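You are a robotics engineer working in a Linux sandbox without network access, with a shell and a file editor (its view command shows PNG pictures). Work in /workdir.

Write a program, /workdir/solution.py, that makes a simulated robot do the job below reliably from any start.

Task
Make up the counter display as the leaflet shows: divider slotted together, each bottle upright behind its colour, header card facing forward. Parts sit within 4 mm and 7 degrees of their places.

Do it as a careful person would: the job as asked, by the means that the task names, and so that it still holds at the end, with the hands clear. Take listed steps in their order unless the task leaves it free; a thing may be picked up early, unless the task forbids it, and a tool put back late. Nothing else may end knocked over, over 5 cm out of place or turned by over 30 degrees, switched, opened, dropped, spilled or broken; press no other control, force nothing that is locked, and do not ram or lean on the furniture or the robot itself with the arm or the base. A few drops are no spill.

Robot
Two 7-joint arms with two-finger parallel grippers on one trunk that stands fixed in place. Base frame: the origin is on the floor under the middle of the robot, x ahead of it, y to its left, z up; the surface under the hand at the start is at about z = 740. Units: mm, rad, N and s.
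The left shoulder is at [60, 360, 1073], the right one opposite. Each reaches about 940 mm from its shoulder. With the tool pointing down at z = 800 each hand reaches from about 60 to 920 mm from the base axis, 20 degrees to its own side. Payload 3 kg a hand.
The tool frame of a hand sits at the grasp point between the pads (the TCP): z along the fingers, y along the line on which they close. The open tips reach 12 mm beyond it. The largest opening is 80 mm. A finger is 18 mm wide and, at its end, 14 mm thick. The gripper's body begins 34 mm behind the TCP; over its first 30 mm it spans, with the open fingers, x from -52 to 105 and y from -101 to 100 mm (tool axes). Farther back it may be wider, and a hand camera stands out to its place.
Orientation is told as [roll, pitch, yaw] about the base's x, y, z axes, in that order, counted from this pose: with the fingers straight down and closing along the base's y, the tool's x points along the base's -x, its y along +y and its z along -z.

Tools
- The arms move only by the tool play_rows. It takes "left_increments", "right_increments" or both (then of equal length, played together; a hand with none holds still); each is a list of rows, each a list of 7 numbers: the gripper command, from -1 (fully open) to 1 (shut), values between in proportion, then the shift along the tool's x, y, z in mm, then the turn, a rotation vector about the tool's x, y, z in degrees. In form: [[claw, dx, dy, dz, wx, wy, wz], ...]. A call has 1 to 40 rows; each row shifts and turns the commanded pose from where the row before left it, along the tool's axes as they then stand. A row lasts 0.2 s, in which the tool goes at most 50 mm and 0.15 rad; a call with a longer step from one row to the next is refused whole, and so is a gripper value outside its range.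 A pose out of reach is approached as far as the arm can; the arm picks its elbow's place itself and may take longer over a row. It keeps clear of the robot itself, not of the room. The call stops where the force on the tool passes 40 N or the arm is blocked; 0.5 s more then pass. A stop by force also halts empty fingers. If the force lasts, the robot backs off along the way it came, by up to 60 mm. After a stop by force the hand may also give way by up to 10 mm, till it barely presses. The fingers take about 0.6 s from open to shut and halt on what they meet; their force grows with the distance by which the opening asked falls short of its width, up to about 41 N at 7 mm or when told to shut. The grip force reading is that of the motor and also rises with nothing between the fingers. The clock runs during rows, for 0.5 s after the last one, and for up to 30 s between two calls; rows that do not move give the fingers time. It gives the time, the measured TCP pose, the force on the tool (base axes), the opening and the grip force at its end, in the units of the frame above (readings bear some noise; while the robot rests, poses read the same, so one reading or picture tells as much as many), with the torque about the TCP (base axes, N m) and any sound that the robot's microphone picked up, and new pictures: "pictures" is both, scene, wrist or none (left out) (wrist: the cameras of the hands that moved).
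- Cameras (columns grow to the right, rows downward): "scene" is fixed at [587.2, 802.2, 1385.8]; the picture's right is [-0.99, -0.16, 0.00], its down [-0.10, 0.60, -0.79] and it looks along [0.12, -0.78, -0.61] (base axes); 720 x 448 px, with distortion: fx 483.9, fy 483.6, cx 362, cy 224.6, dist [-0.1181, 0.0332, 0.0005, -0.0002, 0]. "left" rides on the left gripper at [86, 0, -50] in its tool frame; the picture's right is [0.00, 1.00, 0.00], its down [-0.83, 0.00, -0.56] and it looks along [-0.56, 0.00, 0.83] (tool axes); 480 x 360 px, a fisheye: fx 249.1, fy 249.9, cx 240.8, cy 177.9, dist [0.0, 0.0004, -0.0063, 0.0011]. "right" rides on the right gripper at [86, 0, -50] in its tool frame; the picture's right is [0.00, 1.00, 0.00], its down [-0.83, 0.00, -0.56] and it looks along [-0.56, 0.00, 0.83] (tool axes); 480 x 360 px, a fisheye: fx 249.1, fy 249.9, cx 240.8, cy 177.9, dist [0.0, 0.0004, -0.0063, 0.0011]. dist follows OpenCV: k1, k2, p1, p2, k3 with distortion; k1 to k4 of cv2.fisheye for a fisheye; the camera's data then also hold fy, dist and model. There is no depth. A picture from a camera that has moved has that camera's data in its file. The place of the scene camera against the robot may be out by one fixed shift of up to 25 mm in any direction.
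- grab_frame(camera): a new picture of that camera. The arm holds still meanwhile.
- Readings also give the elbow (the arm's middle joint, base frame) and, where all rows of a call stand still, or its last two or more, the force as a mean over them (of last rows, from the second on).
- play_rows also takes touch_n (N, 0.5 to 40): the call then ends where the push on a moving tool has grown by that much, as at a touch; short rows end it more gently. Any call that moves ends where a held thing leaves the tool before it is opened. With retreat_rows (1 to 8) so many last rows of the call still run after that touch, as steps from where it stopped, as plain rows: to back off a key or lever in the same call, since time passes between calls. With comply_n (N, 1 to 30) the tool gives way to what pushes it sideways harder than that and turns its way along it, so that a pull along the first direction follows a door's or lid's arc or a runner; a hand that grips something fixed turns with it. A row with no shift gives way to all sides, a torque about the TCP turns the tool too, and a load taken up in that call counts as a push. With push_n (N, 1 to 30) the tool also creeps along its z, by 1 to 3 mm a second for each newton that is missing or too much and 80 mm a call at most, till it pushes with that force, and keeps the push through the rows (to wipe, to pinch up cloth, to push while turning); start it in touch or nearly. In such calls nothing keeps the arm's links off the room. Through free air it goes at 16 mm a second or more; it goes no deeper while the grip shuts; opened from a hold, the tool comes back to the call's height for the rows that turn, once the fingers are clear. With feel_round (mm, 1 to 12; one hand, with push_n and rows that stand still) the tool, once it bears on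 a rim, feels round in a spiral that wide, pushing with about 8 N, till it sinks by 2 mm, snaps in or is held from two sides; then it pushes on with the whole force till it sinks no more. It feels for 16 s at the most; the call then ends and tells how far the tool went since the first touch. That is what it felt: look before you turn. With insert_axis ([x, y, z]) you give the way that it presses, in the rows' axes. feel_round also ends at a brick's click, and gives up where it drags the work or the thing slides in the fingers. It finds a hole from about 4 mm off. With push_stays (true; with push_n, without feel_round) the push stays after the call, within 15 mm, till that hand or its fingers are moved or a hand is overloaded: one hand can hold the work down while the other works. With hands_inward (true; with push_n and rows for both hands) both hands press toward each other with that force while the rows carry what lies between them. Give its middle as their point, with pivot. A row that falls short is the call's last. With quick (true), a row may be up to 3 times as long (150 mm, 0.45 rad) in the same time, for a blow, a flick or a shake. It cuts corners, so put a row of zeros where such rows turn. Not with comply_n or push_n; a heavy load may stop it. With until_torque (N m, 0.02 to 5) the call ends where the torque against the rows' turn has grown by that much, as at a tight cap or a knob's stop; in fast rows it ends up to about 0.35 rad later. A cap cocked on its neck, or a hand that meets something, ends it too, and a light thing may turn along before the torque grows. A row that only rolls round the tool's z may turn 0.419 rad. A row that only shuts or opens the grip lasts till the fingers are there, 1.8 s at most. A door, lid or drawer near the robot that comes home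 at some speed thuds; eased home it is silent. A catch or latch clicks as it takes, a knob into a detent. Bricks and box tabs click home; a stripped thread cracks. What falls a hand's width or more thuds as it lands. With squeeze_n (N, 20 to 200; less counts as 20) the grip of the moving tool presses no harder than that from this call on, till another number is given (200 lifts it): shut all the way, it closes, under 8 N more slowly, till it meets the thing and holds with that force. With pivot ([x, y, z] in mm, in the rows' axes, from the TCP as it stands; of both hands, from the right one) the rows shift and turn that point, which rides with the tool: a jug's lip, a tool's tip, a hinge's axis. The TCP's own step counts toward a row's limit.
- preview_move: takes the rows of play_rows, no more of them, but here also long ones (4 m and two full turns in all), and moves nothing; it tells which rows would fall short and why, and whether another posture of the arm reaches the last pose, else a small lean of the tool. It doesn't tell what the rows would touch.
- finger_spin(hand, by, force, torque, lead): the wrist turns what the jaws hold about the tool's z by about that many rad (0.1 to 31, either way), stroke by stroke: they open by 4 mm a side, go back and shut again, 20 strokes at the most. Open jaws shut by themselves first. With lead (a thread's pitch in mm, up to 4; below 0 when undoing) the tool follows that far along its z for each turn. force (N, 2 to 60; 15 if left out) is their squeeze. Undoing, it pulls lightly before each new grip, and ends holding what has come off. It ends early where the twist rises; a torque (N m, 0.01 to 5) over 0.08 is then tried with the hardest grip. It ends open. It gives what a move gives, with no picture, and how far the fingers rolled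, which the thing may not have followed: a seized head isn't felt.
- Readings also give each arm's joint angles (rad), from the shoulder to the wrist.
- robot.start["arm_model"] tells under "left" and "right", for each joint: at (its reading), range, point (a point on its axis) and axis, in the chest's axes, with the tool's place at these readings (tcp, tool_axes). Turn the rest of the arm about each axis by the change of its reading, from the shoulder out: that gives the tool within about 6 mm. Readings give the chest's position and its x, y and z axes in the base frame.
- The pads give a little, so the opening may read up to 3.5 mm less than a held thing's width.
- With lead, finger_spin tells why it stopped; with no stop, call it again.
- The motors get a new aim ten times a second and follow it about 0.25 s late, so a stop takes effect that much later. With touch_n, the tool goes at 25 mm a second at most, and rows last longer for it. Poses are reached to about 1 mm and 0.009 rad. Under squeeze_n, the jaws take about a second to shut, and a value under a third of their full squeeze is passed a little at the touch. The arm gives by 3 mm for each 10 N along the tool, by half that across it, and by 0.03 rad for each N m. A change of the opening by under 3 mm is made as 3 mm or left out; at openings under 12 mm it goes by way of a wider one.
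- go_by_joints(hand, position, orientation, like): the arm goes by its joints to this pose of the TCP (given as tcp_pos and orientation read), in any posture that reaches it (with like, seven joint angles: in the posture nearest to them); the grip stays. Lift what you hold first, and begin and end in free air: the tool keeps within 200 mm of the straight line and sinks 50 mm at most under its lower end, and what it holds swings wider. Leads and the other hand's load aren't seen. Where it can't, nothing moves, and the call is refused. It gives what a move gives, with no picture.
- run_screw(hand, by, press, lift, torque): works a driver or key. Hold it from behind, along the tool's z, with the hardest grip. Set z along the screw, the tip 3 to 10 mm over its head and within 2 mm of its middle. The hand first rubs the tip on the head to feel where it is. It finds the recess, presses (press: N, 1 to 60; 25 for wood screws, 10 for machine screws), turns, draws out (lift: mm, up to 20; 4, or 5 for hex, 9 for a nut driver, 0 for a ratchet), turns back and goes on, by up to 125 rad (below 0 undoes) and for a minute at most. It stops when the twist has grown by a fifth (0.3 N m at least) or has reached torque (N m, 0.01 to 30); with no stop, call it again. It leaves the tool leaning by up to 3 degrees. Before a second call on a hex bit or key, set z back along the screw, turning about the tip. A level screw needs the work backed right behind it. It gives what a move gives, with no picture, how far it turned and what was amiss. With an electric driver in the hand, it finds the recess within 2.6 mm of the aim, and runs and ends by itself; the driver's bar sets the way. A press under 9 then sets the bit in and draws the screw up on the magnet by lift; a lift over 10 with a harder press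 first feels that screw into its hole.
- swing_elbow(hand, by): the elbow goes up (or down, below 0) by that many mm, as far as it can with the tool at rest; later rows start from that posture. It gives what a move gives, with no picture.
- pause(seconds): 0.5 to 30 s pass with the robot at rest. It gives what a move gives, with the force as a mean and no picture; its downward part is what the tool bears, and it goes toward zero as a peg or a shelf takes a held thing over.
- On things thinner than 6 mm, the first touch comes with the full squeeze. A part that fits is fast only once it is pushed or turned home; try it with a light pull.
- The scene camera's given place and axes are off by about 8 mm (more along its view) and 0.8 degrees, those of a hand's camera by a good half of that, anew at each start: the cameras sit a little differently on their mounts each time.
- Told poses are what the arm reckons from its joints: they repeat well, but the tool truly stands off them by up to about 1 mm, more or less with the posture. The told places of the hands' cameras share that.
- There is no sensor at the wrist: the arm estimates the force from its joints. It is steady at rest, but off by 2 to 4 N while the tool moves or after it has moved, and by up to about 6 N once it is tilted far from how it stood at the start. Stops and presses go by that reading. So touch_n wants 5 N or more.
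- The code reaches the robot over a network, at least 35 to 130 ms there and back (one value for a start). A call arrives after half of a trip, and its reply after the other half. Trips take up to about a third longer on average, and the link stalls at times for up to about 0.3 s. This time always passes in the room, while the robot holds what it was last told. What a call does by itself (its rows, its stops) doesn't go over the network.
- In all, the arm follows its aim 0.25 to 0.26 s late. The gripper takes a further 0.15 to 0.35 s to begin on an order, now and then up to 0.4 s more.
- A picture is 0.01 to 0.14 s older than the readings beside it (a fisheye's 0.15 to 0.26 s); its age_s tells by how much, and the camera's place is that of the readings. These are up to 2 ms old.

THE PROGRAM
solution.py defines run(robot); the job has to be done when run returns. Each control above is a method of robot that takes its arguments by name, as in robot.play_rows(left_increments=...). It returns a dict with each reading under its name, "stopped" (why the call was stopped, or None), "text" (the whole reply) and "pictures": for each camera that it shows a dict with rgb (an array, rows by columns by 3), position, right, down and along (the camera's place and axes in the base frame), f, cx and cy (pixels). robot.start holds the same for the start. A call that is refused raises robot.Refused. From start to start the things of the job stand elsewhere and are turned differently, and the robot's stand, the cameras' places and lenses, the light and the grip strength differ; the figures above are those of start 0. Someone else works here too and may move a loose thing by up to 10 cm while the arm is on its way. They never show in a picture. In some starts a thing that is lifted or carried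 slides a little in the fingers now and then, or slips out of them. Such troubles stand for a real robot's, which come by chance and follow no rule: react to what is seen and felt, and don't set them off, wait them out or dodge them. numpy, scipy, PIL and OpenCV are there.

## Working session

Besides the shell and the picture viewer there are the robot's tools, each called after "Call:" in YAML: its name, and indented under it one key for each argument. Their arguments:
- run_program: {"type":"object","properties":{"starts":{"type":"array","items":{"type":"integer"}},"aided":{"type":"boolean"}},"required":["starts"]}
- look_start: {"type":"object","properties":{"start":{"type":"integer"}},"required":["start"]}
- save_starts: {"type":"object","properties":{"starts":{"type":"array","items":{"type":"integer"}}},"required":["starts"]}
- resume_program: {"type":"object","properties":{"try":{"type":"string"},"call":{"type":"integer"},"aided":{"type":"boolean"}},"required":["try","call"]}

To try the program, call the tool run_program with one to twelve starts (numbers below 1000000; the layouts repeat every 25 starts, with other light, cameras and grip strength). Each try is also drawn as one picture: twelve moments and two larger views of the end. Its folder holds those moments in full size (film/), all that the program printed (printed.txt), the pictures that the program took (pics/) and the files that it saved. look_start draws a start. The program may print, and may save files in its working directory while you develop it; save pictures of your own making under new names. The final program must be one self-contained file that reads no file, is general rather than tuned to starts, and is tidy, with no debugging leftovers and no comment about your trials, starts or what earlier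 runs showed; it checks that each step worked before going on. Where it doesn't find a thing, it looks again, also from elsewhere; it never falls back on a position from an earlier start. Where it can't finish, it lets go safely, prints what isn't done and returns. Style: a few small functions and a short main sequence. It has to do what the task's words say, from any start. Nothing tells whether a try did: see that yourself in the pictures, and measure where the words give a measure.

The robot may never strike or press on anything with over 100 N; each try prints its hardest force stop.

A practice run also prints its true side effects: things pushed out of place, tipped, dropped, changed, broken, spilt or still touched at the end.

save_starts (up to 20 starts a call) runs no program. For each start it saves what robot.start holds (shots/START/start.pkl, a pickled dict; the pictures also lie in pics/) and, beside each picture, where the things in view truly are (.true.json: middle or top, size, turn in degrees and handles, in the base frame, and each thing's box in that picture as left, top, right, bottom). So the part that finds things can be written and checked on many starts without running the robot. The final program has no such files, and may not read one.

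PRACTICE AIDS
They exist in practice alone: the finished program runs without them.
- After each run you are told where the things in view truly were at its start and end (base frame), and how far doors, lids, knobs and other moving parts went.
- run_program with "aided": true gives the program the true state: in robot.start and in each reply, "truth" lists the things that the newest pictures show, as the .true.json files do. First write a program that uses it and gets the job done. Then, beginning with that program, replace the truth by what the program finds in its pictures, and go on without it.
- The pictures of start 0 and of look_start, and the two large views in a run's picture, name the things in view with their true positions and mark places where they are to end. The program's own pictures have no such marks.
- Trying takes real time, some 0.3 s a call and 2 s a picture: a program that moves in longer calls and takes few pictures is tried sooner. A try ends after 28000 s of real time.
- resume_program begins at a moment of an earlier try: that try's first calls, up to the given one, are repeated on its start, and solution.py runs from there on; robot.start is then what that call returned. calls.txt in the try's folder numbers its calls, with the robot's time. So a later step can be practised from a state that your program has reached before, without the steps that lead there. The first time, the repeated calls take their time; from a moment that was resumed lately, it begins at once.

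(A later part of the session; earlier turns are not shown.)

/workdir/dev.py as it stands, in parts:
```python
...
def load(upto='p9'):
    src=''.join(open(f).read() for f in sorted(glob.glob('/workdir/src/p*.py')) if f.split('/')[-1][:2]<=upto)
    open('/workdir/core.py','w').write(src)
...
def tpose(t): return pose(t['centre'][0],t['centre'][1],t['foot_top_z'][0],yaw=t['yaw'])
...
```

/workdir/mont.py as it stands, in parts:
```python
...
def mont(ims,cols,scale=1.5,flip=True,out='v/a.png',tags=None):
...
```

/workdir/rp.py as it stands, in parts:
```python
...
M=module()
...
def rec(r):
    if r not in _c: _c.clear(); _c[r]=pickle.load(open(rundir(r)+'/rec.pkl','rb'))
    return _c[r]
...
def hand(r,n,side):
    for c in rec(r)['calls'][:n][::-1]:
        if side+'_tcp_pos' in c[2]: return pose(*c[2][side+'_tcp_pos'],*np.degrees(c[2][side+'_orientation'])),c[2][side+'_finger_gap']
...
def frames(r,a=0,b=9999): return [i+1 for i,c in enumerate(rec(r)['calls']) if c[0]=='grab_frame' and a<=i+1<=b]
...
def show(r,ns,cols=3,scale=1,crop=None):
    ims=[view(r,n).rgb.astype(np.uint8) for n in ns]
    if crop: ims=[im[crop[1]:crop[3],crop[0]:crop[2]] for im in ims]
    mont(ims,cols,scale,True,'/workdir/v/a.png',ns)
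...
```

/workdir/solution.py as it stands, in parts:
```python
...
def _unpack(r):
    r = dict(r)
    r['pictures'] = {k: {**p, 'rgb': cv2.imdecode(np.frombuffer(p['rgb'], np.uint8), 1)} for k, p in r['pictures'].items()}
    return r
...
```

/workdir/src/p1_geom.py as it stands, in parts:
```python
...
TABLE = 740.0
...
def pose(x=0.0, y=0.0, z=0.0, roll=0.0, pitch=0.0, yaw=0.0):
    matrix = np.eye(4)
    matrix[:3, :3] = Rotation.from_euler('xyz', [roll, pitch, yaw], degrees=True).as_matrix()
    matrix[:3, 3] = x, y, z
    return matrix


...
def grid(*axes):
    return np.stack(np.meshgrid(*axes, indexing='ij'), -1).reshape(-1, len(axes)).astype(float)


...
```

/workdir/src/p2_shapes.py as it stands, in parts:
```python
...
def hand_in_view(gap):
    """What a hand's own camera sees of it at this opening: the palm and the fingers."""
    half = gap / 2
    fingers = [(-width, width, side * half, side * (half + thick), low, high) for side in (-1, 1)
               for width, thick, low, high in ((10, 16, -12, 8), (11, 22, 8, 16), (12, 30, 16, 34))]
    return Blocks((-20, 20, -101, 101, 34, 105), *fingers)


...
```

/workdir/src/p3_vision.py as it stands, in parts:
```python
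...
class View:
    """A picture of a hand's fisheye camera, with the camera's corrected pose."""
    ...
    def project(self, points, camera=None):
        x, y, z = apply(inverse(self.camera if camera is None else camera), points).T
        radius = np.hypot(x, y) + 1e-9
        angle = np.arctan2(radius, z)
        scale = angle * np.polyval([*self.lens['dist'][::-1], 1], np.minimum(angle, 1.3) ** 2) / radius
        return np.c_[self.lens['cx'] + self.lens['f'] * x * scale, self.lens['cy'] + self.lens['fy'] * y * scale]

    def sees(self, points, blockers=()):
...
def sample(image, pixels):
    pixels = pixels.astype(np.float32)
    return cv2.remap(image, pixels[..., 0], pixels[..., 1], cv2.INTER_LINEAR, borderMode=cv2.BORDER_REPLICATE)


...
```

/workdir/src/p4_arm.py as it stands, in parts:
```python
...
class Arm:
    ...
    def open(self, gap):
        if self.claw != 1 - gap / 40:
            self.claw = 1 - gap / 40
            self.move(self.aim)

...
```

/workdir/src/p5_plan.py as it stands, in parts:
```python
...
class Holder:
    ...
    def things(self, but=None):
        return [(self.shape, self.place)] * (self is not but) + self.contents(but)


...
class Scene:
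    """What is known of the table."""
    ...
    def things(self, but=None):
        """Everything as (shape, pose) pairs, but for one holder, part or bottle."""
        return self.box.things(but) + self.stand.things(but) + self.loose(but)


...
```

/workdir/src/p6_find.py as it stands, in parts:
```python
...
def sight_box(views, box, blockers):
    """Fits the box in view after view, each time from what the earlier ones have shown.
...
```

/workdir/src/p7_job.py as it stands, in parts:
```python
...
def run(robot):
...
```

```bash
cd /workdir && cat src/p7_job.py; cat harness.txt build.py
```

```text
# ---------------------------------------------------------------- handling

def close_on(arm, hand, thickness):
    """Comes down along the fingers onto this pose and grips something that thick."""
    start, gap = arm.aim, 40 * (1 - arm.claw)
    arm.go(hand @ pose(z=(inverse(hand) @ start)[2, 3]), step=15)
    if arm.move(hand, step=10, touch_n=8):
        arm.open(0)
        if max(thickness - 4, 1) < arm.gap < thickness + 1.5:
            return
        arm.open(gap)
    arm.go(start, step=15)
    raise Setback('a grip missed')


def let_go(arm, gap, clearance):
    arm.open(gap)
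    arm.load = None
    arm.go(arm.aim @ pose(z=clearance), step=12)


def grip_holder(arm, scene, holder, grip, thickness):
    """Grips what is at this pose in the frame of the box or the stand, after a last look from just above it."""
    arm.open(thickness + 19)
    confirm(arm, scene, holder, holder.place @ grip @ pose(z=35))
    close_on(arm, holder.place @ grip, thickness)


def slide(arm, scene, holder, goal, grip, thickness):
    """Slides the box or the stand over the table."""
    confirm(arm, scene, holder, over(arm, holder.place, 945, numbers(grip)[YAW]))
    grip_holder(arm, scene, holder, grip, thickness)
    arm.move(*(between(holder.place, goal)[1:] @ grip), step=14)
    x, y, _, _, _, yaw = numbers(arm.pose @ inverse(grip))
    holder.place = pose(x, y, TABLE, yaw=yaw)
    let_go(arm, thickness + 19, 35)
    confirm(arm, scene, holder, over(arm, holder.place, 945, numbers(grip)[YAW]))


def place_box(left, right, scene):
    """Slides the box to where both arms can work in it, after taking bottles out of its way."""
    stand = scene.stand
    on_stand = [(STAND, pose()), (HEADER, HEADER_ASIDE), *((CARDS[name], local) for name, local in stand.parts.items())]
    stand_things = [(shape, base @ local) for shape, local in on_stand for base in (stand.place, plan_stand(stand, left))]
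    for cleared in range(4):
        remaining, place, drag = plan_box(scene, left, right, cloud(scene.loose() + stand_things))
        if remaining < 6 or cleared == 3 or right.load:
            break
        bottle = min((each for each in scene.bottles if each.colour in COLOURS), key=lambda each: apart(each.place, place))
        grip_bottle(right, scene, bottle)
        set_down(right, scene, bottle, keep_from=place)
    if drag:
        slide(drag[0], scene, scene.box, place, drag[1], 3)
    scene.box.settled = scene.box.place


def keep_box_in_reach(left, right, scene):
    if apart(scene.box.place, scene.box.settled) > 15:
        place_box(left, right, scene)


def pull_stand(arm, scene):
    """Draws the stand toward the arm, if the header is out of reach."""
    goal = plan_stand(scene.stand, arm)
    if apart(goal, scene.stand.place) > 10:
        scene.stand.pulled = True
        slide(arm, scene, scene.stand, goal, pose(0, SLOTS[0], 48), 3)


def take_card(arm, scene, name):
    stand, shape = scene.stand, CARDS[name]
    spot = stand.place @ stand.parts[name] @ pose(-20 if shape is HEADER else 10, -15)
    arm.open(80)
    if not find_card(arm, scene, stand, name, over(arm, spot, 1030 if shape is HEADER else 945, 45), {X: 8, ROLL: 3}):
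        raise Setback(f'the {name} is not in its slot')
    grip_holder(arm, scene, stand, stand.parts[name] @ GRIPS[shape], 3)
    x, _, z, _, pitch, _ = numbers(inverse(arm.pose) @ stand.place @ stand.parts[name])
    arm.load, arm.in_hand = shape, pose(x, 0, z, pitch=pitch)


def header_aside(arm, scene):
    """Slides the header along its slot, out of the way of the hand that takes the strips."""
    take_card(arm, scene, 'header')
    upright = scene.stand.place @ pose(0, SLOTS[4], 9.5)
    aside = scene.stand.place @ HEADER_ASIDE @ pose(z=0.5, roll=-1)
    arm.move(*(arm.holding(place) for place in (upright, upright @ pose(-80), aside)), step=8)
    let_go(arm, 22, 35)
    scene.stand.parts['header'] = HEADER_ASIDE @ pose(roll=-2)


def card_in_hand(arm, view):
    """Measures how the held card sits between the fingers."""
    place = search_edges(view, arm.load, arm.pose @ arm.in_hand, {Y: 3, YAW: 1.5})
    place, quality = fit(view, arm.load, place, (Y, YAW))
    full, q2 = fit(view, arm.load, place, (X, Y, Z, PITCH, YAW))  #D
    log('card_in_hand', numbers(inverse(arm.pose) @ place), quality, numbers(inverse(place) @ full), q2)  #D
    arm.in_hand = inverse(arm.pose) @ place


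def card_from_side(arm, scene):
    """Has the other hand's camera measure how the held card has slid or turned between the fingers."""
    box, helper, (x, y) = scene.box, arm.other, scene.box.place[:2, 3]
    hands = [pose(x, y, TABLE + 110 + GRIPS[arm.load][2, 3] * 1.25, yaw=yaw) for yaw in (0, 180)]
    reach(arm, scene, arm.within_reach(min(hands, key=lambda hand: abs(arm.twist(hand)))))
    helper.go(pose(x, y + 270 * helper.outward, 1020, pitch=-30, yaw=-90 * helper.outward))
    view = helper.look()
    helper.park()
    view.blockers.append((hand_in_view(arm.gap), arm.pose))
    seen, sureness = measure(helper, scene, box, view, box.place)
    if sureness > 0.55:
        view.camera = box.place @ inverse(seen) @ view.camera
    guesses = (search_edges(view, arm.load, arm.pose @ pose(pitch=pitch) @ arm.in_hand, {X: 10, Z: 14, PITCH: 3})
               for pitch in range(-30, 31, 5))
    place, quality = max((fit(view, arm.load, guess, (X, Z, PITCH)) for guess in guesses), key=lambda result: result[1])
    log('from side', numbers(inverse(box.place) @ seen), sureness, numbers(arm.in_hand), numbers(inverse(arm.pose) @ place), quality)  #D
    if quality > 0.5 and np.abs(apply(place, arm.load.points) - apply(arm.pose @ arm.in_hand, arm.load.points)).max() > 5:
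        arm.in_hand = inverse(arm.pose) @ place


# Ways into the box as (x, y, z, pitch) of a card's leading lower corner, counted from where it ends. That corner dips
# in first and finds its wall. A short strip straddles the long one beside its notch until it is in, so that this
# can't fall. The header finds the box's raised back.
WAYS_IN = {LONG: [(-5, 0, 54, 4), (-5, 0, 39, 4), (5.5, 0, 39, 4), (5.3, 0, 39, 0), (4.5, 0, 33, 0), (4, 0, 3, 0)],
           SHORT: [(0, 9, 61, 4), (0, 9, 50, 4), (-2.5, 9, 48, 4), (-2.5, 9, 43, 4), (3.5, 9, 43, 4), (3.3, 9, 43, 0),
                   (2.3, 9, 35, 0), (2, 0, 35, 0), (2, 0, 3, 0)],
           HEADER: [(-4.5, -2.5, 64, 2), (-4.5, -2.5, 49, 2), (-4.5, 3.5, 49, 2), (-4.5, 3, 42, 2), (3.5, 2.5, 42, 2),
                    (3, 2.5, 42, 0), (1.5, 1, 35, 0), (1, 0.5, 3, 0)]}

# Where a card is held, counted from its place, for the camera to have a good view of the box.
CARD_LOOKOUTS = {LONG: pose(-55, 0, 80), SHORT: pose(0, 0, 75), HEADER: pose(0, 35, 85)}


def lower_card(arm, place):
    """Lowers the held card into the box. Tells whether it came down to the floor."""
    end = np.sign(GRIPS[arm.load][0, 3])
    corner = pose(end * arm.load.half_length)
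    way = [arm.holding(place @ corner @ pose(end * x, y, z, pitch=end * pitch) @ inverse(corner))
           for x, y, z, pitch in WAYS_IN[arm.load]]
    arm.go(at_height(way[0], arm.aim[2, 3]), pose(z=15) @ way[0], step=15)
    snap(arm)  #D
    if arm.move(*way, step=4, touch_n=11 if arm.load is HEADER else 7):
        arm.move(pose(z=-9) @ way[-1], step=1.5, touch_n=5)
    log('seated', numbers(inverse(place) @ arm.pose @ arm.in_hand))  #D
    snap(arm)  #D
    return (inverse(place) @ arm.pose @ arm.in_hand)[2, 3] < 4


def tilt_between_fingers(arm):
    view, upright = arm.look(), arm.pose @ arm.in_hand
    place, quality = fit(view, LONG, search_edges(view, LONG, upright, {ROLL: 4}), (ROLL, YAW))
    log('tilt', numbers(inverse(upright) @ place)[ROLL], quality)  #D
    return numbers(inverse(upright) @ place)[ROLL]


def stand_free(arm):
    """Lets the long strip come to rest between barely open fingers, until it is seen to stand still."""
    for _ in range(4):
        arm.open(4)
        arm.robot.pause(seconds=2)
        arm.open(8)
        if all(abs(tilt_between_fingers(arm)) < 1 for _ in range(3)):
            return
        arm.open(0)


def easiest(arm, scene, places, grip):
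    """Of these poses in the box, the one at which the hand has the most reach and room."""
    obstacles = cloud(scene.stand.things() + scene.loose())
    hands = scene.box.place @ np.array(places) @ grip
    return places[(trouble(arm, hands, obstacles, 130) + np.arange(len(places)) / 100).argmin()]


def insert_card(arm, scene, name):
    """Lowers the held card into its place. Where it is blocked, looks how it is held and tries a little aside."""
    box, shape = scene.box, CARDS[name]
    local = easiest(arm, scene, card_places(name), GRIPS[shape])
    if shape is SHORT:
        local = pose(*(box.parts['long strip'] - PLACES['long strip'])[:2, 3].clip(-0.8, 0.8)) @ local
    for x, y in ((0, 0), (0, 0), (3, 1), (-3, 1), (0, -1)):
        lookout = arm.within_reach(arm.holding(box.place @ local @ CARD_LOOKOUTS[shape]))
        card_in_hand(arm, confirm(arm, scene, box, lookout))
        if lower_card(arm, box.place @ local @ pose(x, y * (shape is HEADER))):
            break
        arm.go(pose(z=TABLE + 85 - (arm.pose @ arm.in_hand)[2, 3]) @ arm.aim, step=6)
        card_from_side(arm, scene)
    else:
        raise Unfinished(f"the {name} doesn't go in")
    if shape is LONG:
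        stand_free(arm)
    let_go(arm, 16, 35)
    box.parts[name] = local


def put_card(arm, scene, name):
    """Takes a card from the stand, lowers it into the box and checks that it stands there."""
    box = scene.box
    if not box.parts:
        keep_box_in_reach(arm, arm.other, scene)
    if name in scene.stand.parts:
        take_card(arm, scene, name)
        arm.go(pose(z=30) @ arm.aim, step=10)
        del scene.stand.parts[name]
    if arm.load:
        insert_card(arm, scene, name)
    if name not in box.parts:
        raise Unfinished(f'the {name} was dropped')
    arm.open(80)
    turn = numbers(box.parts[name])[YAW] + (45 if arm.twist(arm.aim) < 0 else -45)
    for glance in (0, 20, -20):
        hand = over(arm, box.place, 1000 if name == 'header' else 920, turn + glance)
        if find_card(arm, scene, box, name, hand, {X: 3, Y: 4, YAW: 2}):
            return
    raise Unfinished(f"the {name} isn't in its place")


def grip_bottle(arm, scene, bottle):
    """Grips a loose bottle by its cap, after a last look from just above it."""
    arm.open(48)
    find_bottle(arm, scene, bottle, over(arm, facing(arm, bottle.place), 930, 30 * (len(scene.misses) % 2)))
    hand = bottle_grip(arm, bottle.place, cloud(scene.things(but=bottle)))
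    log('bottle grip', numbers(hand), trouble(arm, hand, cloud(scene.things(but=bottle)), 50))  #D
    expected = bottle.place
    find_bottle(arm, scene, bottle, hand @ pose(z=45))
    if apart(bottle.place, expected) > 8:
        raise Setback('a bottle is not where it was')
    close_on(arm, pose(*(bottle.place - expected)[:2, 3]) @ hand, 28.8)
    x, _, z, _, pitch, _ = numbers(inverse(arm.pose) @ bottle.place)
    arm.load, arm.in_hand = BOTTLE, pose(x, 0, z, pitch=pitch)


def set_down(arm, scene, bottle, keep_from):
    """Stands the held bottle on the nearest free spot that the upright hand reaches, well away from a place."""
    obstacles = cloud(scene.things(but=bottle))
    turn = numbers(bottle.place)[YAW] - arm.bearing(bottle.place)
    for xy in sorted(scene.spots, key=lambda xy: np.linalg.norm(xy - bottle.place[:2, 3])):
        place = facing(arm, pose(*xy, TABLE)) @ pose(yaw=turn)
        if (apart(place, keep_from) > 230 and np.linalg.norm(obstacles[:, :2] - xy, axis=1).min() > 45
                and arm.strain(pose(z=60) @ facing(arm, place) @ GRIPS[BOTTLE]) == 0
                and trouble(arm, arm.holding(place), obstacles, 50) == 0):
            break
    else:
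        raise Unfinished('there is no free spot for a bottle')
    reach(arm, scene, arm.holding(place @ pose(z=14)))
    arm.move(arm.holding(place @ pose(z=-6)), step=2, touch_n=5)
    let_go(arm, 48, 45)
    bottle.place = place


def bottle_in_hand(arm, view):
    place = search_edges(view, BOTTLE, arm.pose @ arm.in_hand, {X: 3, Y: 2})
    place, quality = fit(view, BOTTLE, place, (X, Y))
    full, q2 = fit(view, BOTTLE, place, (X, Y, Z, ROLL, PITCH))  #D
    log('bottle_in_hand', numbers(inverse(arm.pose) @ place), quality, numbers(inverse(place) @ full), q2)  #D
    arm.in_hand = inverse(arm.pose) @ place


def take_bottle(arm, scene, colour):
    """Takes the nearest loose bottle of this colour, so that it hangs straight below the hand."""
    bottles = [each for each in scene.bottles if each.colour == colour]
    if not bottles:
        find_bottles(arm, scene)
        raise Setback(f'no {colour} bottle is in sight')
    bottle = min(bottles, key=lambda each: np.linalg.norm(each.place[:3, 3] - arm.shoulder))
    grip_bottle(arm, scene, bottle)
    if arm.in_hand[2, 2] < 0.999:
        set_down(arm, scene, bottle, keep_from=scene.box.place)
        grip_bottle(arm, scene, bottle)
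    scene.bottles.remove(bottle)


def put_bottle(arm, scene, row, column):
    """Stands a bottle of the colour that the label asks for in this cell."""
    box = scene.box
    if len(box.parts) < len(CARDS):
        keep_box_in_reach(arm.other, arm, scene)
    if not arm.load:
        take_bottle(arm, scene, scene.labels[column])
    local = easiest(arm, scene, cell_places(row, column), GRIPS[BOTTLE])
    for height in (130, 66):
        bottle_in_hand(arm, confirm(arm, scene, box, arm.holding(box.place @ local @ pose(z=height))))
    place = box.place @ local
    if arm.move(*(arm.holding(place @ pose(z=z)) for z in (63, 4)), step=5, touch_n=7):
        arm.move(arm.holding(place @ pose(z=-5)), step=2, touch_n=5)
    log('seated', numbers(inverse(place) @ arm.pose @ arm.in_hand))  #D
    if (inverse(place) @ arm.pose @ arm.in_hand)[2, 3] > 3:
        arm.go(arm.holding(place @ pose(z=70)), step=8)
        raise Setback("a bottle doesn't go in")
    let_go(arm, 40, 45)
    box.parts[row, column] = local


def stand_back(arm, scene):
    """Slides the empty stand back to where it stood."""
    if scene.stand.pulled and apart(scene.stand.place, scene.stand.home) > 25:
        slide(arm, scene, scene.stand, scene.stand.home, pose(0, SLOTS[0], 26), 19)


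def persist(step, *arguments):
    """Does a step, anew after each setback."""
    for _ in range(6):
        try:
            return step(*arguments)
        except Setback as setback:
            reason = setback
            log('SETBACK', setback)  #D
    raise Unfinished(reason)


def run(robot):
    left, right, scene = Arm(robot, 'left'), Arm(robot, 'right'), Scene()
    left.other, right.other = right, left
    persist(survey, left, right, scene)
    persist(place_box, left, right, scene)
    persist(pull_stand, left, scene)
    scene.labels = persist(read_labels, (left, right), scene)
    log(scene.labels)  #D
    persist(header_aside, left, scene)
    for name in ('long strip', 'short strip 1', 'short strip 2', 'short strip 3'):
        persist(put_card, left, scene, name)
    for row, column in itertools.product(range(2), range(4)):
        persist(put_bottle, right, scene, row, column)
    persist(put_card, left, scene, 'header')
    persist(stand_back, left, scene)
    left.park()
    log('DONE')  #D
    print('DONE')  #D

# ======== dev harness
import pickle as _pickle, traceback as _tb, time as _time
np.set_printoptions(suppress=True, linewidth=250, precision=2)
_LOG = []
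_REC = None
def _fmt(a):
    if isinstance(a, (float, np.floating)): return '%.2f' % a
    if isinstance(a, np.ndarray): return '[' + ' '.join('%.1f' % v if abs(v) >= 1 or a.ndim == 1 and len(a) in (2, 3, 6) else '%.2f' % v for v in a.ravel()) + ']'
    if isinstance(a, (list, tuple)): return '(' + ' '.join(_fmt(v) for v in a) + ')'
    return str(a)
def log(*a):
    _LOG.append('%d %s' % (len(_REC.calls) if _REC else 0, ' '.join(_fmt(v) for v in a)))
def snap(arm):
    arm.robot.grab_frame(camera=arm.side)
    log('snap')
def _pack(reply):
    r = dict(reply); r.pop('text', None) if not r.get('stopped') else None
    r['pictures'] = {k: {**p, 'rgb': cv2.imencode('.png', p['rgb'], [cv2.IMWRITE_PNG_COMPRESSION, 1])[1].tobytes()} for k, p in (r.get('pictures') or {}).items()}
    return r
def _unpack(r):
    r = dict(r)
    r['pictures'] = {k: {**p, 'rgb': cv2.imdecode(np.frombuffer(p['rgb'], np.uint8), 1)} for k, p in r['pictures'].items()}
    return r
class _End(BaseException):
    pass
class _Recorder:
    def __init__(self, robot, old=None, upto=0):
        self.robot, self.old, self.upto, self.calls = robot, old, upto, []
        self.Refused = robot.Refused if robot else type('Refused', (Exception,), {})
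        self.start = _unpack(old['start']) if old else robot.start
    def __getattr__(self, name):
        def call(**kw):
            n = len(self.calls)
            if n < self.upto:
                c = self.old['calls'][n]
                assert c[0] == name, (n, c[0], name)
                self.calls.append(c)
                reply = _unpack(c[2])
            else:
                if self.robot is None: raise _End()
                reply = getattr(self.robot, name)(**kw)
                self.calls.append((name, kw, _pack(reply)))
            if 'ound' in reply.get('text', '') and 'sound' in reply.get('text', '').lower(): log('SOUND', [l for l in reply['text'].split('\n') if 'sound' in l.lower()])
            return reply
        return call
_run = run
def run(robot):
    global _REC
    old = _pickle.load(open(_REPLAY[0], 'rb')) if _REPLAY else None
    _REC = _Recorder(robot, old, _REPLAY[1] if _REPLAY else 0)
    t0 = _time.process_time()
    try:
        _run(_REC)
    except Exception:
        log(_tb.format_exc()); print(_tb.format_exc()[-60:])
    finally:
        log('cpu', _time.process_time() - t0)
        open('log.txt', 'w').write('\n'.join(_LOG) + '\n')
        _pickle.dump({'start': _pack(_REC.start), 'calls': _REC.calls}, open('rec.pkl', 'wb'))
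import sys,glob
src=''.join(open(f).read() for f in sorted(glob.glob('/workdir/src/p*.py')))
rp=(f'/workdir/runs/{sys.argv[1]}/rec.pkl',int(sys.argv[2])) if len(sys.argv)>2 else None
open('/workdir/solution.py','w').write(src+open('/workdir/harness.txt').read()+f'_REPLAY = {rp!r}\n')
compile(open('/workdir/solution.py').read(),'s','exec')
```

```bash
cd /workdir && cat rp.py ed.py lg tr.py t3.py t4.py replay.py dev.py; ls runs | tail -40; nproc; free -g
```

```text
"""offline replay helpers"""
import sys,glob,pickle,types,numpy as np,cv2
from mont import mont
def module(src=None):
    src=src or ''.join(open(f).read() for f in sorted(glob.glob('/workdir/src/p*.py')))+open('/workdir/harness.txt').read()+'_REPLAY=None\n'
    m=types.ModuleType('sol'); exec(compile(src,'sol','exec'),m.__dict__); return m
M=module()
globals().update({k:v for k,v in M.__dict__.items() if not k.startswith('__')})
def rundir(r): return sorted(glob.glob(f'/workdir/runs/{r}*'))[0]
_c={}
def rec(r):
    if r not in _c: _c.clear(); _c[r]=pickle.load(open(rundir(r)+'/rec.pkl','rb'))
    return _c[r]
def mounts(r):
    out=[]
    for l in open(rundir(r)+'/log.txt'):
        if ' mount [' in l: out.append(pose(*map(float,l.split('[')[1].split(']')[0].split())))
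    return dict(zip(('right','left'),out))
def hand(r,n,side):
    for c in rec(r)['calls'][:n][::-1]:
        if side+'_tcp_pos' in c[2]: return pose(*c[2][side+'_tcp_pos'],*np.degrees(c[2][side+'_orientation'])),c[2][side+'_finger_gap']
def view(r,n):
    """view of call n (1-based, a grab_frame)"""
    c=rec(r)['calls'][n-1]; assert c[0]=='grab_frame',c[0]
    side=c[1]['camera']; H,g=hand(r,n,side)
    v=View(M._unpack(c[2])['pictures'][side],mounts(r).get(side,np.eye(4)),[(hand_in_view(g),H)]); v.hand=H; v.gap=g; v.truth=c[2].get('truth'); v.side=side; v.n=n
    return v
def frames(r,a=0,b=9999): return [i+1 for i,c in enumerate(rec(r)['calls']) if c[0]=='grab_frame' and a<=i+1<=b]
def overlay(v,items,scale=3,crop=True,blockers=(),pad=15,draw=True):
    im=cv2.resize(v.rgb.astype(np.uint8),None,fx=scale,fy=scale,interpolation=cv2.INTER_CUBIC); al=[]
    for k,(sh,pl) in enumerate(items):
        p,_=v.outline(sh,pl,blockers)
        if not len(p): continue
        uv=(v.project(apply(pl,p))+0.5)*scale-0.5; al.append(uv)
        if draw:
          for u in uv: cv2.circle(im,(int(u[0]*16),int(u[1]*16)),16,[(255,0,0),(0,255,255),(255,0,255)][k%3],-1,cv2.LINE_AA,4)
    if crop and al:
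        al=np.concatenate(al); a=np.maximum(al.min(0)-pad*scale,0).astype(int); b=(al.max(0)+pad*scale).astype(int); im=im[a[1]:b[1],a[0]:b[0]]
    return im
def show(r,ns,cols=3,scale=1,crop=None):
    ims=[view(r,n).rgb.astype(np.uint8) for n in ns]
    if crop: ims=[im[crop[1]:crop[3],crop[0]:crop[2]] for im in ims]
    mont(ims,cols,scale,True,'/workdir/v/a.png',ns)
def truth(r,n,key):
    return [(t['name'],t['centre'],t['yaw'],t['tilt']) for t in rec(r)['calls'][n-1][2].get('truth') or [] if key in t['name']]
if __name__=='__main__':
    a=sys.argv; ns=[int(x) for x in a[2].split(',')] if '-' not in a[2] else frames(a[1],*map(int,a[2].split('-')))
    show(a[1],ns,int(a[3]) if len(a)>3 else 3,float(a[4]) if len(a)>4 else 1,list(map(int,a[5].split(','))) if len(a)>5 else None)
def sub(f,a,b,cnt=1):
    f='/workdir/src/'+f; s=open(f).read(); assert a in s,(f,a); open(f,'w').write(s.replace(a,b,cnt))
def cut(f,a,b,new):
    f='/workdir/src/'+f; s=open(f).read(); i=s.index(a); j=s.index(b,i) if b else len(s); open(f,'w').write(s[:i]+new+s[j:])
P1,P2,P3,P4,P5,P6,P7='p1_geom.py p2_shapes.py p3_vision.py p4_arm.py p5_plan.py p6_find.py p7_job.py'.split()
#!/bin/bash
# lg run from to [all]
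f=$(ls -d /workdir/runs/$1* | head -1)/log.txt
awk -v a=${2:-0} -v b=${3:-9999} '$1+0>=a && $1+0<=b' $f | if [ -n "$4" ]; then cat; else grep -v -e '^[0-9]*   [lr] .* $' -e 'snap$' -e 'changed by as much'; fi | sed -e 's/stopped in row \([0-9]*\) ([a-z ]*): the force on the tool changed.*/TOUCH \1/' | cut -c1-${W:-170}
"""truth of the held thing relative to the hand at each picture"""
import sys
from rp import *
r=sys.argv[1]; a,b=(int(sys.argv[2]),int(sys.argv[3])) if len(sys.argv)>2 else (0,9999)
for n in frames(r,a,b):
    c=rec(r)['calls'][n-1]; side=c[1]['camera']; H,g=hand(r,n,side)
    if not(1.5<g<3.6 or 5<g<30 and not 15<g<23): continue
    T=[t for t in c[2].get('truth') or [] if any(k in t['name'] for k in('strip','header','bottle')) and 'stand' not in t['name']]
    t=min(T,key=lambda t:np.linalg.norm(np.array(t['centre'])-H[:3,3]))
    bx=[(t['centre'][:2],t['yaw']) for t in c[2]['truth'] if 'box' in t['name']]
    print(n,t['name'][:12],np.round(apply(inverse(H),t['centre']),1),'yaw',round(wrap(t['yaw']-numbers(H)[5]),1),'tilt',t['tilt'],'g',g,bx)
from dev import *
import rp,sys,time
core.log=lambda *a:None
def go(name,views,T):
    sc=Scene(); allv=[v for v in views['left']+views['right'] if v.survey]
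    for holder in (sc.stand,sc.box):
        holder.place,score=whole_table(allv).best(holder.pattern,np.arange(-180,180,4)); erase(allv,holder.things())
    for side in ('right','left'):
        vs=sorted(views[side],key=lambda v:(v.survey,-v.told[2,3]))
        res=[sight_box(vs,sc.box.place@pose(yaw=turn),sc.things(but=sc.box)) for turn in (0,180)]
        q,m,b,e=max(res,key=lambda r:r[0]); sc.box.place=b
        for v in vs: v.camera=v.told@m
    for nm,vv in (('all',allv),('right',[v for v in views['right'] if v.survey])):
        F=whole_table(vv).bottles(0.2)
        ok=[min([np.linalg.norm(p-c[:2]) for n,c in T if n.startswith(col)]+[999]) for s,col,p in F]
        print(name,nm,len(T),'true',' '.join('%s%.0f'%(f[1][0],100*f[0]) for f,o in zip(F,ok) if o<20),'maxerr %.0f'%max(o for o in ok if o<20),'| false',[(f[1],round(f[0],2),f[2]) for f,o in zip(F,ok) if o>=20][:2])
for r in ['017_start1','017_start0']:
    views={'left':[],'right':[]};T=set()
    for k,n in enumerate(rp.frames(r)[:16]):
        c=rp.rec(r)['calls'][n-1]; side=c[1]['camera']; H,g=rp.hand(r,n,side)
        v=View(rp.M._unpack(c[2])['pictures'][side],np.eye(4),[(hand_in_view(g),H)]); v.survey=k<8; views[side].append(v)
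        for t in c[2].get('truth') or []:
            if 'bottle' in t['name']: T.add((t['name'],tuple(t['centre'])))
    go(r,views,T)
from dev import *
import time
core.log=lambda *a:None
def lay(s):
    T={}
    for c in ['scene','left','right']:
        for t in json.load(open(f'shots/{s}/pics/000_{c}.true.json'))['things']: T[(t['name'],tuple(t['centre']))]=t
    sc=Scene(); info={}
    for t in T.values():
        if 'box' in t['name']: sc.box.place=sc.box.home=tpose(t)
        if 'long' in t['name']: sc.stand.place=sc.stand.home=pose(*t['centre'][:2],740,yaw=t['yaw'])@pose(y=-55)
        if 'header' in t['name']: info['header']=tpose(t)
        if 'bottle' in t['name']: sc.bottles.append(Bottle(t['name'].split()[0],t['centre'][:2]))
    class R: start=pickle.load(open(f'shots/{s}/start.pkl','rb'))
    return sc,Arm(R,'left'),Arm(R,'right'),info
if __name__=='__main__':
  for s in range(25):
    sc,left,right,info=lay(s); stand=sc.stand; t=time.time()
    goal=plan_stand(stand,left)
    on_stand = [(STAND, pose()), (HEADER, HEADER_ASIDE), *((CARDS[name], local) for name, local in stand.parts.items())]
    obstacles = cloud(sc.loose() + [(shape, base @ local) for shape, local in on_stand for base in (stand.place, goal)])
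    rem,place,drag=plan_box(sc,left,right,obstacles)
    lean=[round(numbers(bottle_grip(right,b.place,cloud(sc.things(but=b))))[PITCH]) for b in sc.bottles if b.colour in COLOURS]
    print(s,'hdr',np.round(numbers(inverse(stand.place)@info['header'])[[1,5]]),'box',np.round(numbers(sc.box.place)[[0,1,5]]),'->',np.round(numbers(place)[[0,1,5]]),drag and drag[0].side,'rem %.0f'%rem,'pull %.0f'%apart(goal,stand.place),'lean',[l for l in lean if l],'%.0fs'%(time.time()-t))
"""python replay.py run [from to] : runs the current code over a recording"""
import sys,time
from rp import *
r=sys.argv[1]; old=rec(r)
M._REC=M._Recorder(None,old,len(old['calls']))
try: M._run(M._REC)
except M._End: pass
except BaseException as e:
    import traceback; M._LOG.append('%d '%len(M._REC.calls)+traceback.format_exc()[-300:])
a,b=(int(sys.argv[2]),int(sys.argv[3])) if len(sys.argv)>3 else (0,9999)
for l in M._LOG:
    if a<=int(l.split()[0])<=b and l.split()[1] not in ('l','r','snap'): print(l[:170])
import glob,pickle,time,cv2,numpy as np
np.set_printoptions(suppress=True,linewidth=200,precision=2)
def load(upto='p9'):
    src=''.join(open(f).read() for f in sorted(glob.glob('/workdir/src/p*.py')) if f.split('/')[-1][:2]<=upto)
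    open('/workdir/core.py','w').write(src)
load()
from core import *
from mont import mont
def hand_of(c):
    r=c['read'];h=c['cam']; return pose(*r[h+'_tcp_pos'],*np.degrees(r[h+'_orientation'])),r[h+'_finger_gap']
_hs={}
def view_of(c,mount=np.eye(4)):
    H,g=hand_of(c); g=round(g)
    if g not in _hs: _hs[g]=hand_in_view(g)
    return View(c,mount,[(_hs[g],H)])
def truth_of(S):
    T={}
    for c in S:
        for t in c.get('truth') or []: T.setdefault(t['name'],{}).setdefault(tuple(t['centre']),t)
    return {k:list(v.values()) for k,v in T.items()}
def tpose(t): return pose(t['centre'][0],t['centre'][1],t['foot_top_z'][0],yaw=t['yaw'])
def overlay(v,items,scale=3,crop=True,blockers=(),pad=15):
    im=cv2.resize(v.rgb.astype(np.uint8),None,fx=scale,fy=scale,interpolation=cv2.INTER_CUBIC); al=[]
    for k,(sh,pl) in enumerate(items):
        p,_=v.outline(sh,pl,blockers)
        if not len(p): continue
        uv=(v.project(apply(pl,p))+0.5)*scale-0.5; al.append(uv)
        for u in uv: cv2.circle(im,(int(u[0]*16),int(u[1]*16)),16,[(255,0,0),(0,255,255),(255,0,255)][k%3],-1,cv2.LINE_AA,4)
    if crop and al:
        al=np.concatenate(al); a=np.maximum(al.min(0)-pad*scale,0).astype(int); b=(al.max(0)+pad*scale).astype(int); im=im[a[1]:b[1],a[0]:b[0]]
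    return im
RUNS10=[100,101,102,103,104,105,106,107,108,109,113,122]
def union(parts):
    b=[]
    for sh,off in parts:
        for lo,hi in zip(sh.low+off,sh.high+off): b.append(np.c_[lo,hi].ravel())
    return Blocks(*b)
import core
core.log=lambda *a:None
import json
def layout(s):
    T={}
    for c in ['scene','left','right']:
        for t in json.load(open(f'shots/{s}/pics/000_{c}.true.json'))['things']: T[(t['name'],tuple(t['centre']))]=t
    sc=Scene()
    for t in T.values():
        if 'box' in t['name']: sc.box=tpose(t)
        if 'long' in t['name']: sc.stand=sc.stand_home=pose(*t['centre'][:2],740,yaw=t['yaw'])@pose(y=-55)
        if 'bottle' in t['name']: sc.bottles.append(Bottle(t['name'].split()[0],t['centre'][:2]))
    class R: start=pickle.load(open(f'shots/{s}/start.pkl','rb'))
    return sc,Arm(R,'left'),Arm(R,'right')
004_start4
005_start22
006_start4
007_start4
008_start4
009_start4
010_start100
010_start101
010_start102
010_start103
010_start104
010_start105
010_start106
010_start107
010_start108
010_start109
010_start113
010_start122
011_start0
012_start0
013_start0
014_start0
015_start0
016_start0
016_start1
017_start0
017_start1
018_start1
018_start13
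018_start6
018_start9
019_start1
019_start13
019_start6
020_start16
020_start18
020_start24
020_start3
020_start5
020_start9
2
               total        used        free      shared  buff/cache   available
Mem:               3           0           3           0           0           3
Swap:              0           0           0
```

View /workdir/start0/pics/000_scene.png

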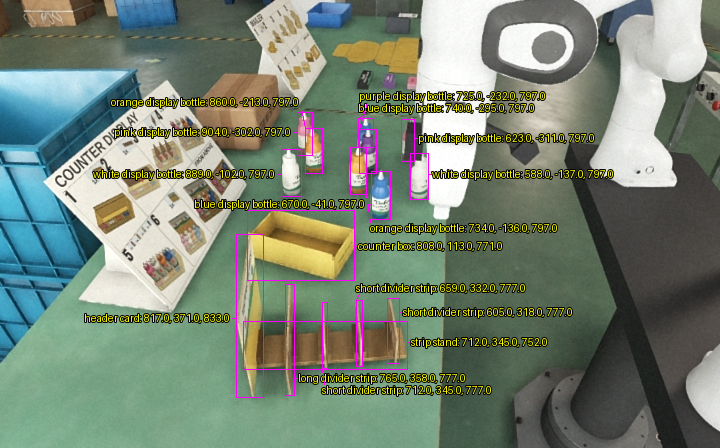

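```bash
cd /workdir && ls runs/020_start3 runs/020_start3/film | head -40; cat mont.py; du -sh runs; df -h /workdir | tail -1; python - <<'E'
import json
d=json.load(open('shots/3/pics/000_scene.true.json'))
print(d.keys())
for t in d['things']: print(t)
E
```

```text
runs/020_start3:
calls.txt
film
film.png
log.txt
pics
printed.txt
rec.pkl
solution.py

runs/020_start3/film:
00_0s.png
01_22s.png
02_70s.png
03_102s.png
04_131s.png
05_166s.png
06_218s.png
07_272s.png
08_343s.png
09_427s.png
10_556s.png
11_652s.png
import sys,pickle,cv2,numpy as np
def mont(ims,cols,scale=1.5,flip=True,out='v/a.png',tags=None):
    t=[]
    for i,im in enumerate(ims):
        if flip: im=im[::-1,::-1]
        im=cv2.resize(np.ascontiguousarray(im),None,fx=scale,fy=scale,interpolation=cv2.INTER_CUBIC)
        if tags: cv2.putText(im,str(tags[i]),(5,16),0,0.55,(255,255,0),2)
        t.append(im)
    h=max(x.shape[0] for x in t); w=max(x.shape[1] for x in t)
    rows=(len(t)+cols-1)//cols
    W=np.zeros((rows*h,cols*w,3),np.uint8)
    for i,x in enumerate(t): W[(i//cols)*h:(i//cols)*h+x.shape[0],(i%cols)*w:(i%cols)*w+x.shape[1]]=x
    cv2.imwrite(out,W[...,::-1])
if __name__=='__main__':
    S=pickle.load(open(sys.argv[1],'rb')); idx=[int(i) for i in sys.argv[2].split(',')]
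    mont([S[i]['rgb'] for i in idx],int(sys.argv[3]),float(sys.argv[4]),out=sys.argv[5] if len(sys.argv)>5 else 'v/a.png',tags=[f"{i} {S[i].get('tag','')}" for i in idx])
1.3G	runs
/dev/vda        252G  2.8G   79G   4% /
dict_keys(['time_s', 'things'])
{'name': 'counter box', 'centre': [620.0, 122.0, 771.0], 'size': [185.0, 101.0, 62.0], 'yaw': 101.0, 'tilt': 0, 'foot_top_z': [740.0, 802.0], 'box': [301, 175, 388, 247]}
{'name': 'long divider strip', 'centre': [747.0, 333.0, 777.0], 'size': [177.0, 3.0, 58.0], 'yaw': -87.0, 'tilt': 0, 'foot_top_z': [748.0, 806.0], 'box': [339, 130, 373, 177]}
{'name': 'short divider strip', 'centre': [582.0, 324.0, 777.0], 'size': [86.0, 3.0, 58.0], 'yaw': -87.0, 'tilt': 0, 'foot_top_z': [748.0, 806.0], 'box': [287, 150, 304, 185]}
{'name': 'short divider strip', 'centre': [637.0, 327.0, 777.0], 'size': [86.0, 3.0, 58.0], 'yaw': -87.0, 'tilt': 0, 'foot_top_z': [748.0, 806.0], 'box': [308, 145, 324, 180]}
{'name': 'short divider strip', 'centre': [692.0, 330.0, 777.0], 'size': [86.0, 3.0, 58.0], 'yaw': -87.0, 'tilt': 0, 'foot_top_z': [748.0, 806.0], 'box': [328, 140, 344, 175]}
{'name': 'header card', 'centre': [800.0, 336.0, 833.0], 'size': [177.0, 3.0, 170.0], 'yaw': -87.0, 'tilt': 1, 'foot_top_z': [748.0, 918.0], 'box': [357, 113, 392, 173]}
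{'name': 'blue display bottle', 'centre': [496.0, -132.0, 797.0], 'size': [40.0, 40.0, 114.0], 'yaw': -148.0, 'tilt': 0, 'foot_top_z': [740.0, 854.0], 'box': [322, 256, 347, 316]}
{'name': 'white display bottle', 'centre': [488.0, -215.0, 797.0], 'size': [40.0, 40.0, 114.0], 'yaw': -98.0, 'tilt': 0, 'foot_top_z': [740.0, 854.0], 'box': [337, 290, 364, 351]}
{'name': 'pink display bottle', 'centre': [509.0, -339.0, 797.0], 'size': [40.0, 40.0, 114.0], 'yaw': -86.0, 'tilt': 0, 'foot_top_z': [740.0, 854.0], 'box': [386, 342, 417, 406]}
{'name': 'orange display bottle', 'centre': [639.0, -82.0, 797.0], 'size': [40.0, 40.0, 114.0], 'yaw': -100.0, 'tilt': 0, 'foot_top_z': [740.0, 854.0], 'box': [384, 219, 407, 276]}
{'name': 'blue display bottle', 'centre': [575.0, -327.0, 797.0], 'size': [40.0, 40.0, 114.0], 'yaw': -89.0, 'tilt': 0, 'foot_top_z': [740.0, 854.0], 'box': [421, 321, 453, 384]}
{'name': 'white display bottle', 'centre': [720.0, -70.0, 797.0], 'size': [40.0, 40.0, 114.0], 'yaw': -100.0, 'tilt': 0, 'foot_top_z': [740.0, 854.0], 'box': [417, 205, 441, 260]}
{'name': 'orange display bottle', 'centre': [715.0, -258.0, 797.0], 'size': [40.0, 40.0, 114.0], 'yaw': -112.0, 'tilt': 0, 'foot_top_z': [740.0, 854.0], 'box': [471, 264, 501, 324]}
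{'name': 'pink display bottle', 'centre': [774.0, -321.0, 797.0], 'size': [40.0, 40.0, 114.0], 'yaw': -95.0, 'tilt': 0, 'foot_top_z': [740.0, 854.0], 'box': [521, 276, 555, 337]}
{'name': 'purple display bottle', 'centre': [575.0, -232.0, 797.0], 'size': [40.0, 40.0, 114.0], 'yaw': -67.0, 'tilt': 0, 'foot_top_z': [740.0, 854.0], 'box': [392, 279, 419, 341]}
{'name': 'strip stand', 'centre': [692.0, 330.0, 752.0], 'size': [60.0, 260.0, 24.0], 'yaw': -87.0, 'tilt': 0, 'foot_top_z': [740.0, 764.0], 'box': [285, 149, 380, 188]}
```

```bash
cd /workdir && python - <<'E'
from rp import *
f=frames('020_start3')[:8]
show('020_start3',f,4,1)
E
```

```text
(no output)
```

View /workdir/v/a.png

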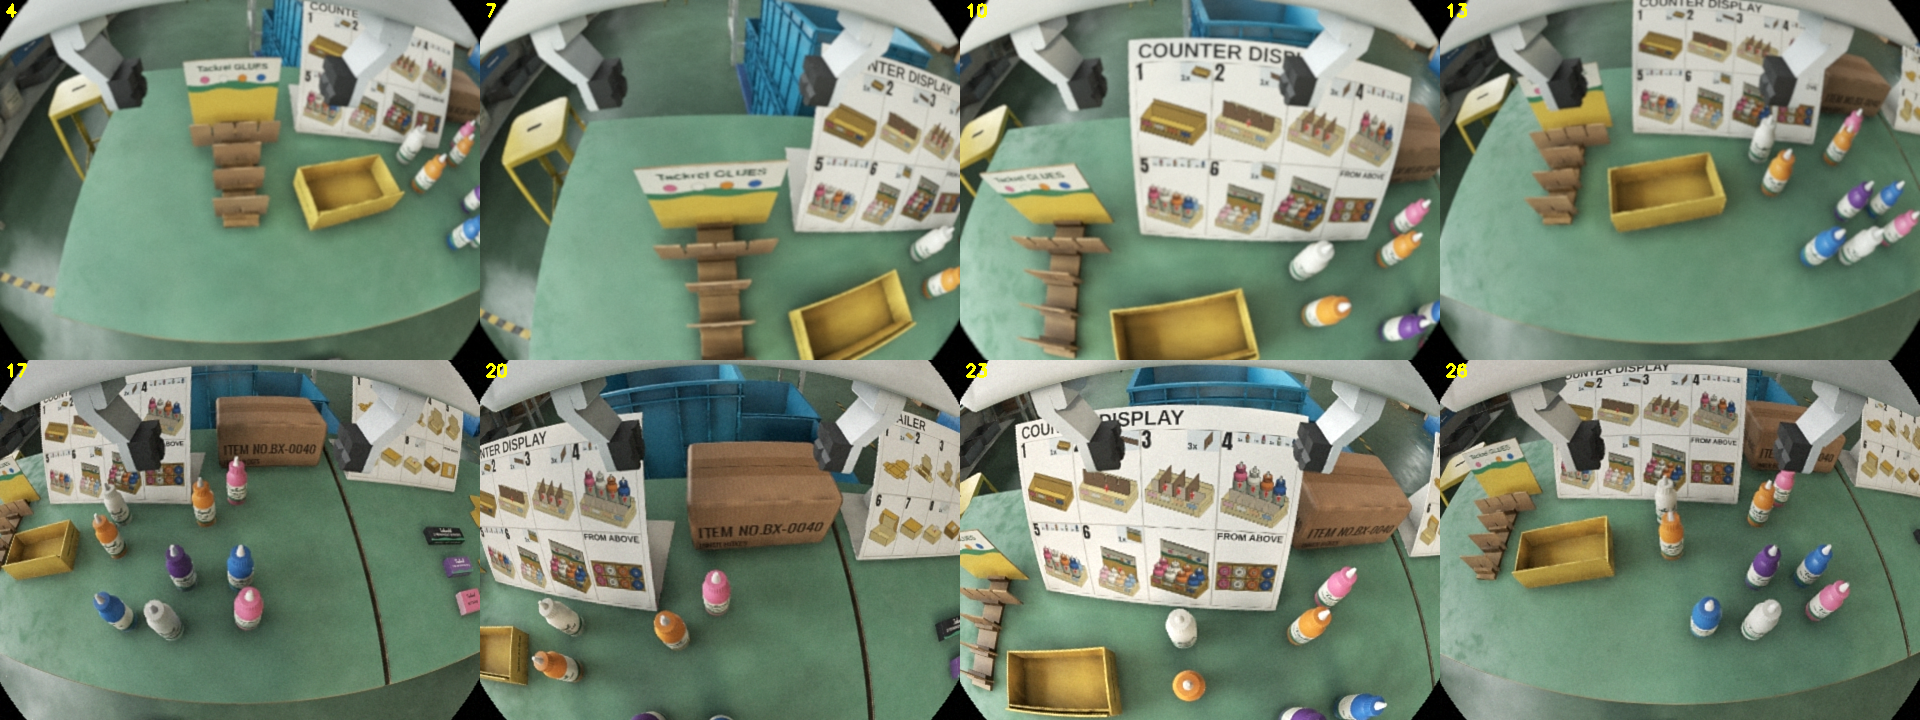

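```bash
cd /workdir && cat > mk.py <<'E'
"""caches calibrated survey recordings: python mk.py run..."""
from dev import *
import rp,sys,os
os.makedirs('sv',exist_ok=True)
def raw(r):
    out=[];T={}
    for k,n in enumerate(rp.frames(r)[:16]):
        c=rp.rec(r)['calls'][n-1]; side=c[1]['camera']; H,g=rp.hand(r,n,side)
        out.append((side,rp.M._unpack(c[2])['pictures'][side],H,g))
        if k<8:
          for t in c[2].get('truth') or []: T[(t['name'],tuple(t['centre']))]=t
    return out,list(T.values())
if __name__=='__main__':
  for r in sys.argv[1:]:
    fr,T=raw(r)
    views=[View(p,np.eye(4),[(hand_in_view(g),H)]) for s,p,H,g in fr]
    sc=Scene()
    for t in T:
        if 'counter box' in t['name']: sc.box.place=tpose(t)
        if 'long' in t['name']: sc.stand.place=pose(*t['centre'][:2],740,yaw=t['yaw'])@pose(y=-55)
    mounts={}
    for side in ('right','left'):
        vs=[v for v,f in zip(views[8:],fr[8:]) if f[0]==side]
        vs=sorted(vs,key=lambda v:-v.told[2,3])+[v for v,f in zip(views[:8],fr[:8]) if f[0]==side]
        q,m,b,e=max((sight_box(vs,sc.box.place@pose(yaw=turn),sc.things(but=sc.box)) for turn in (0,180)),key=lambda r:r[0])
        mounts[side]=m; print(r,side,round(q,1),round(e,2),end=' ')
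    print(sorted({t['name'] for t in T if not any(k in t['name'] for k in('bottle','strip','header','counter box'))}))
    pickle.dump(dict(frames=fr,truth=T,mounts=mounts,box=sc.box.place,stand=sc.stand.place),open('sv/%s.pkl'%r,'wb'))
E
time python mk.py 017_start0 017_start1 019_start1 019_start13 019_start6 018_start9 020_start16 020_start18 020_start24 020_start3 020_start5 020_start9
```

```text
017_start0 right 7.7 0.31 017_start0 left 7.6 0.27 []
017_start1 right 7.4 0.27 017_start1 left 6.2 0.58 ['leaflet']
019_start1 right 7.4 0.31 019_start1 left 6.3 0.6 ['leaflet']
019_start13 right 7.6 0.33 019_start13 left 7.6 0.2 []
019_start6 right 7.7 0.25 019_start6 left 7.8 0.18 []
018_start9 right 7.5 0.43 018_start9 left 7.5 0.37 []
020_start16 right 7.7 0.19 020_start16 left 7.8 0.23 ['leaflet']
020_start18 right 7.3 0.45 020_start18 left 6.5 0.35 ['leaflet']
020_start24 right 5.4 0.53 020_start24 left 7.4 0.31 ['leaflet', 'sealed box carton']
020_start3 right 7.6 0.21 020_start3 left 7.6 0.4 ['leaflet', 'sealed box carton']
020_start5 right 7.3 0.38 020_start5 left 7.7 0.22 ['leaflet']
020_start9 right 7.6 0.4 020_start9 left 7.5 0.35 []
real	1m48.141s
user	3m6.921s
sys	0m0.750s
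```

```bash
cd /workdir && cat > sv.py <<'E'
from dev import *
import os
NAMES=sorted(f[:-4] for f in os.listdir('/workdir/sv'))
def get(r,n=8):
    d=pickle.load(open('/workdir/sv/%s.pkl'%r,'rb'))
    vs=[]
    for s,p,H,g in d['frames'][:n]:
        v=View(p,d['mounts'][s],[(hand_in_view(g),H)]); v.side=s; vs.append(v)
    sc=Scene(); sc.box.place=d['box']; sc.stand.place=d['stand']
    B={}
    for t in d['truth']:
        if 'bottle' in t['name']: B[(t['name'].split()[0],tuple(t['centre'][:2]))]=1
    return vs,sc,[(c,np.array(p)) for c,p in B],d
E
python - <<'E'
from sv import *
for r in NAMES:
    vs,sc,B,d=get(r)
    print(r,[(t['name'][:6],t['centre'],t['size'],t['yaw'],t['tilt']) for t in d['truth'] if t['name'][:4] in('leaf','seal')], 'bottle x',min(p[0] for c,p in B),max(p[0] for c,p in B),'y',min(p[1] for c,p in B),max(p[1] for c,p in B))
ims=[]
for r in ['020_start3','020_start18','020_start24','020_start16','020_start9','019_start13']:
    vs,sc,B,d=get(r)
    xs,ys=np.arange(280,1100,3),np.arange(-640,660,3)
    pts=grid(xs,ys,[TABLE]); m=0
    for v in vs:
        m=np.maximum(m,sample(cv2.GaussianBlur(v.masks['table'],(0,0),1.0),v.project(pts).reshape(len(xs),len(ys),2))*v.sees(pts).reshape(len(xs),len(ys)))
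    im=np.repeat((m*255).astype(np.uint8)[...,None],3,2).copy()
    for c,p in B: cv2.circle(im,(int((p[1]+640)/3),int((p[0]-280)/3)),7,(255,0,0) if c=='white' else (0,0,255),1)
    ims.append(im)
mont(ims,3,1.3,True)
E
```

```text
017_start0 [] bottle x 588.0 904.0 y -311.0 -41.0
017_start1 [('leafle', [1055.0, -14.0, 873.0], [420.0, 193.0, 265.0], -86.0, 0)] bottle x 565.0 887.0 y -419.0 -75.0
018_start9 [] bottle x 633.0 938.0 y -308.0 16.0
019_start1 [('leafle', [1055.0, -14.0, 873.0], [420.0, 193.0, 265.0], -86.0, 0)] bottle x 565.0 887.0 y -419.0 -75.0
019_start13 [] bottle x 583.0 817.0 y -456.0 -198.0
019_start6 [] bottle x 660.0 920.0 y -359.0 -90.0
020_start16 [('leafle', [1050.0, -58.0, 873.0], [420.0, 193.0, 265.0], -86.0, 0)] bottle x 606.0 853.0 y -498.0 -218.0
020_start18 [('leafle', [1082.0, 16.0, 873.0], [420.0, 193.0, 265.0], -88.0, 0)] bottle x 598.0 929.0 y -483.0 -121.0
020_start24 [('sealed', [1020.0, -500.0, 805.0], [260.0, 170.0, 130.0], -86.0, 0), ('leafle', [988.0, -86.0, 873.0], [420.0, 193.0, 265.0], -92.0, 0)] bottle x 489.0 841.0 y -434.0 -176.0
020_start3 [('leafle', [869.0, -18.0, 873.0], [420.0, 193.0, 265.0], -94.0, 0), ('sealed', [970.0, -400.0, 805.0], [260.0, 170.0, 130.0], -86.0, 0)] bottle x 488.0 774.0 y -339.0 -70.0
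020_start5 [('leafle', [1045.0, -24.0, 873.0], [420.0, 193.0, 265.0], -86.0, 0)] bottle x 586.0 927.0 y -509.0 -237.0
020_start9 [] bottle x 633.0 938.0 y -308.0 16.0
```

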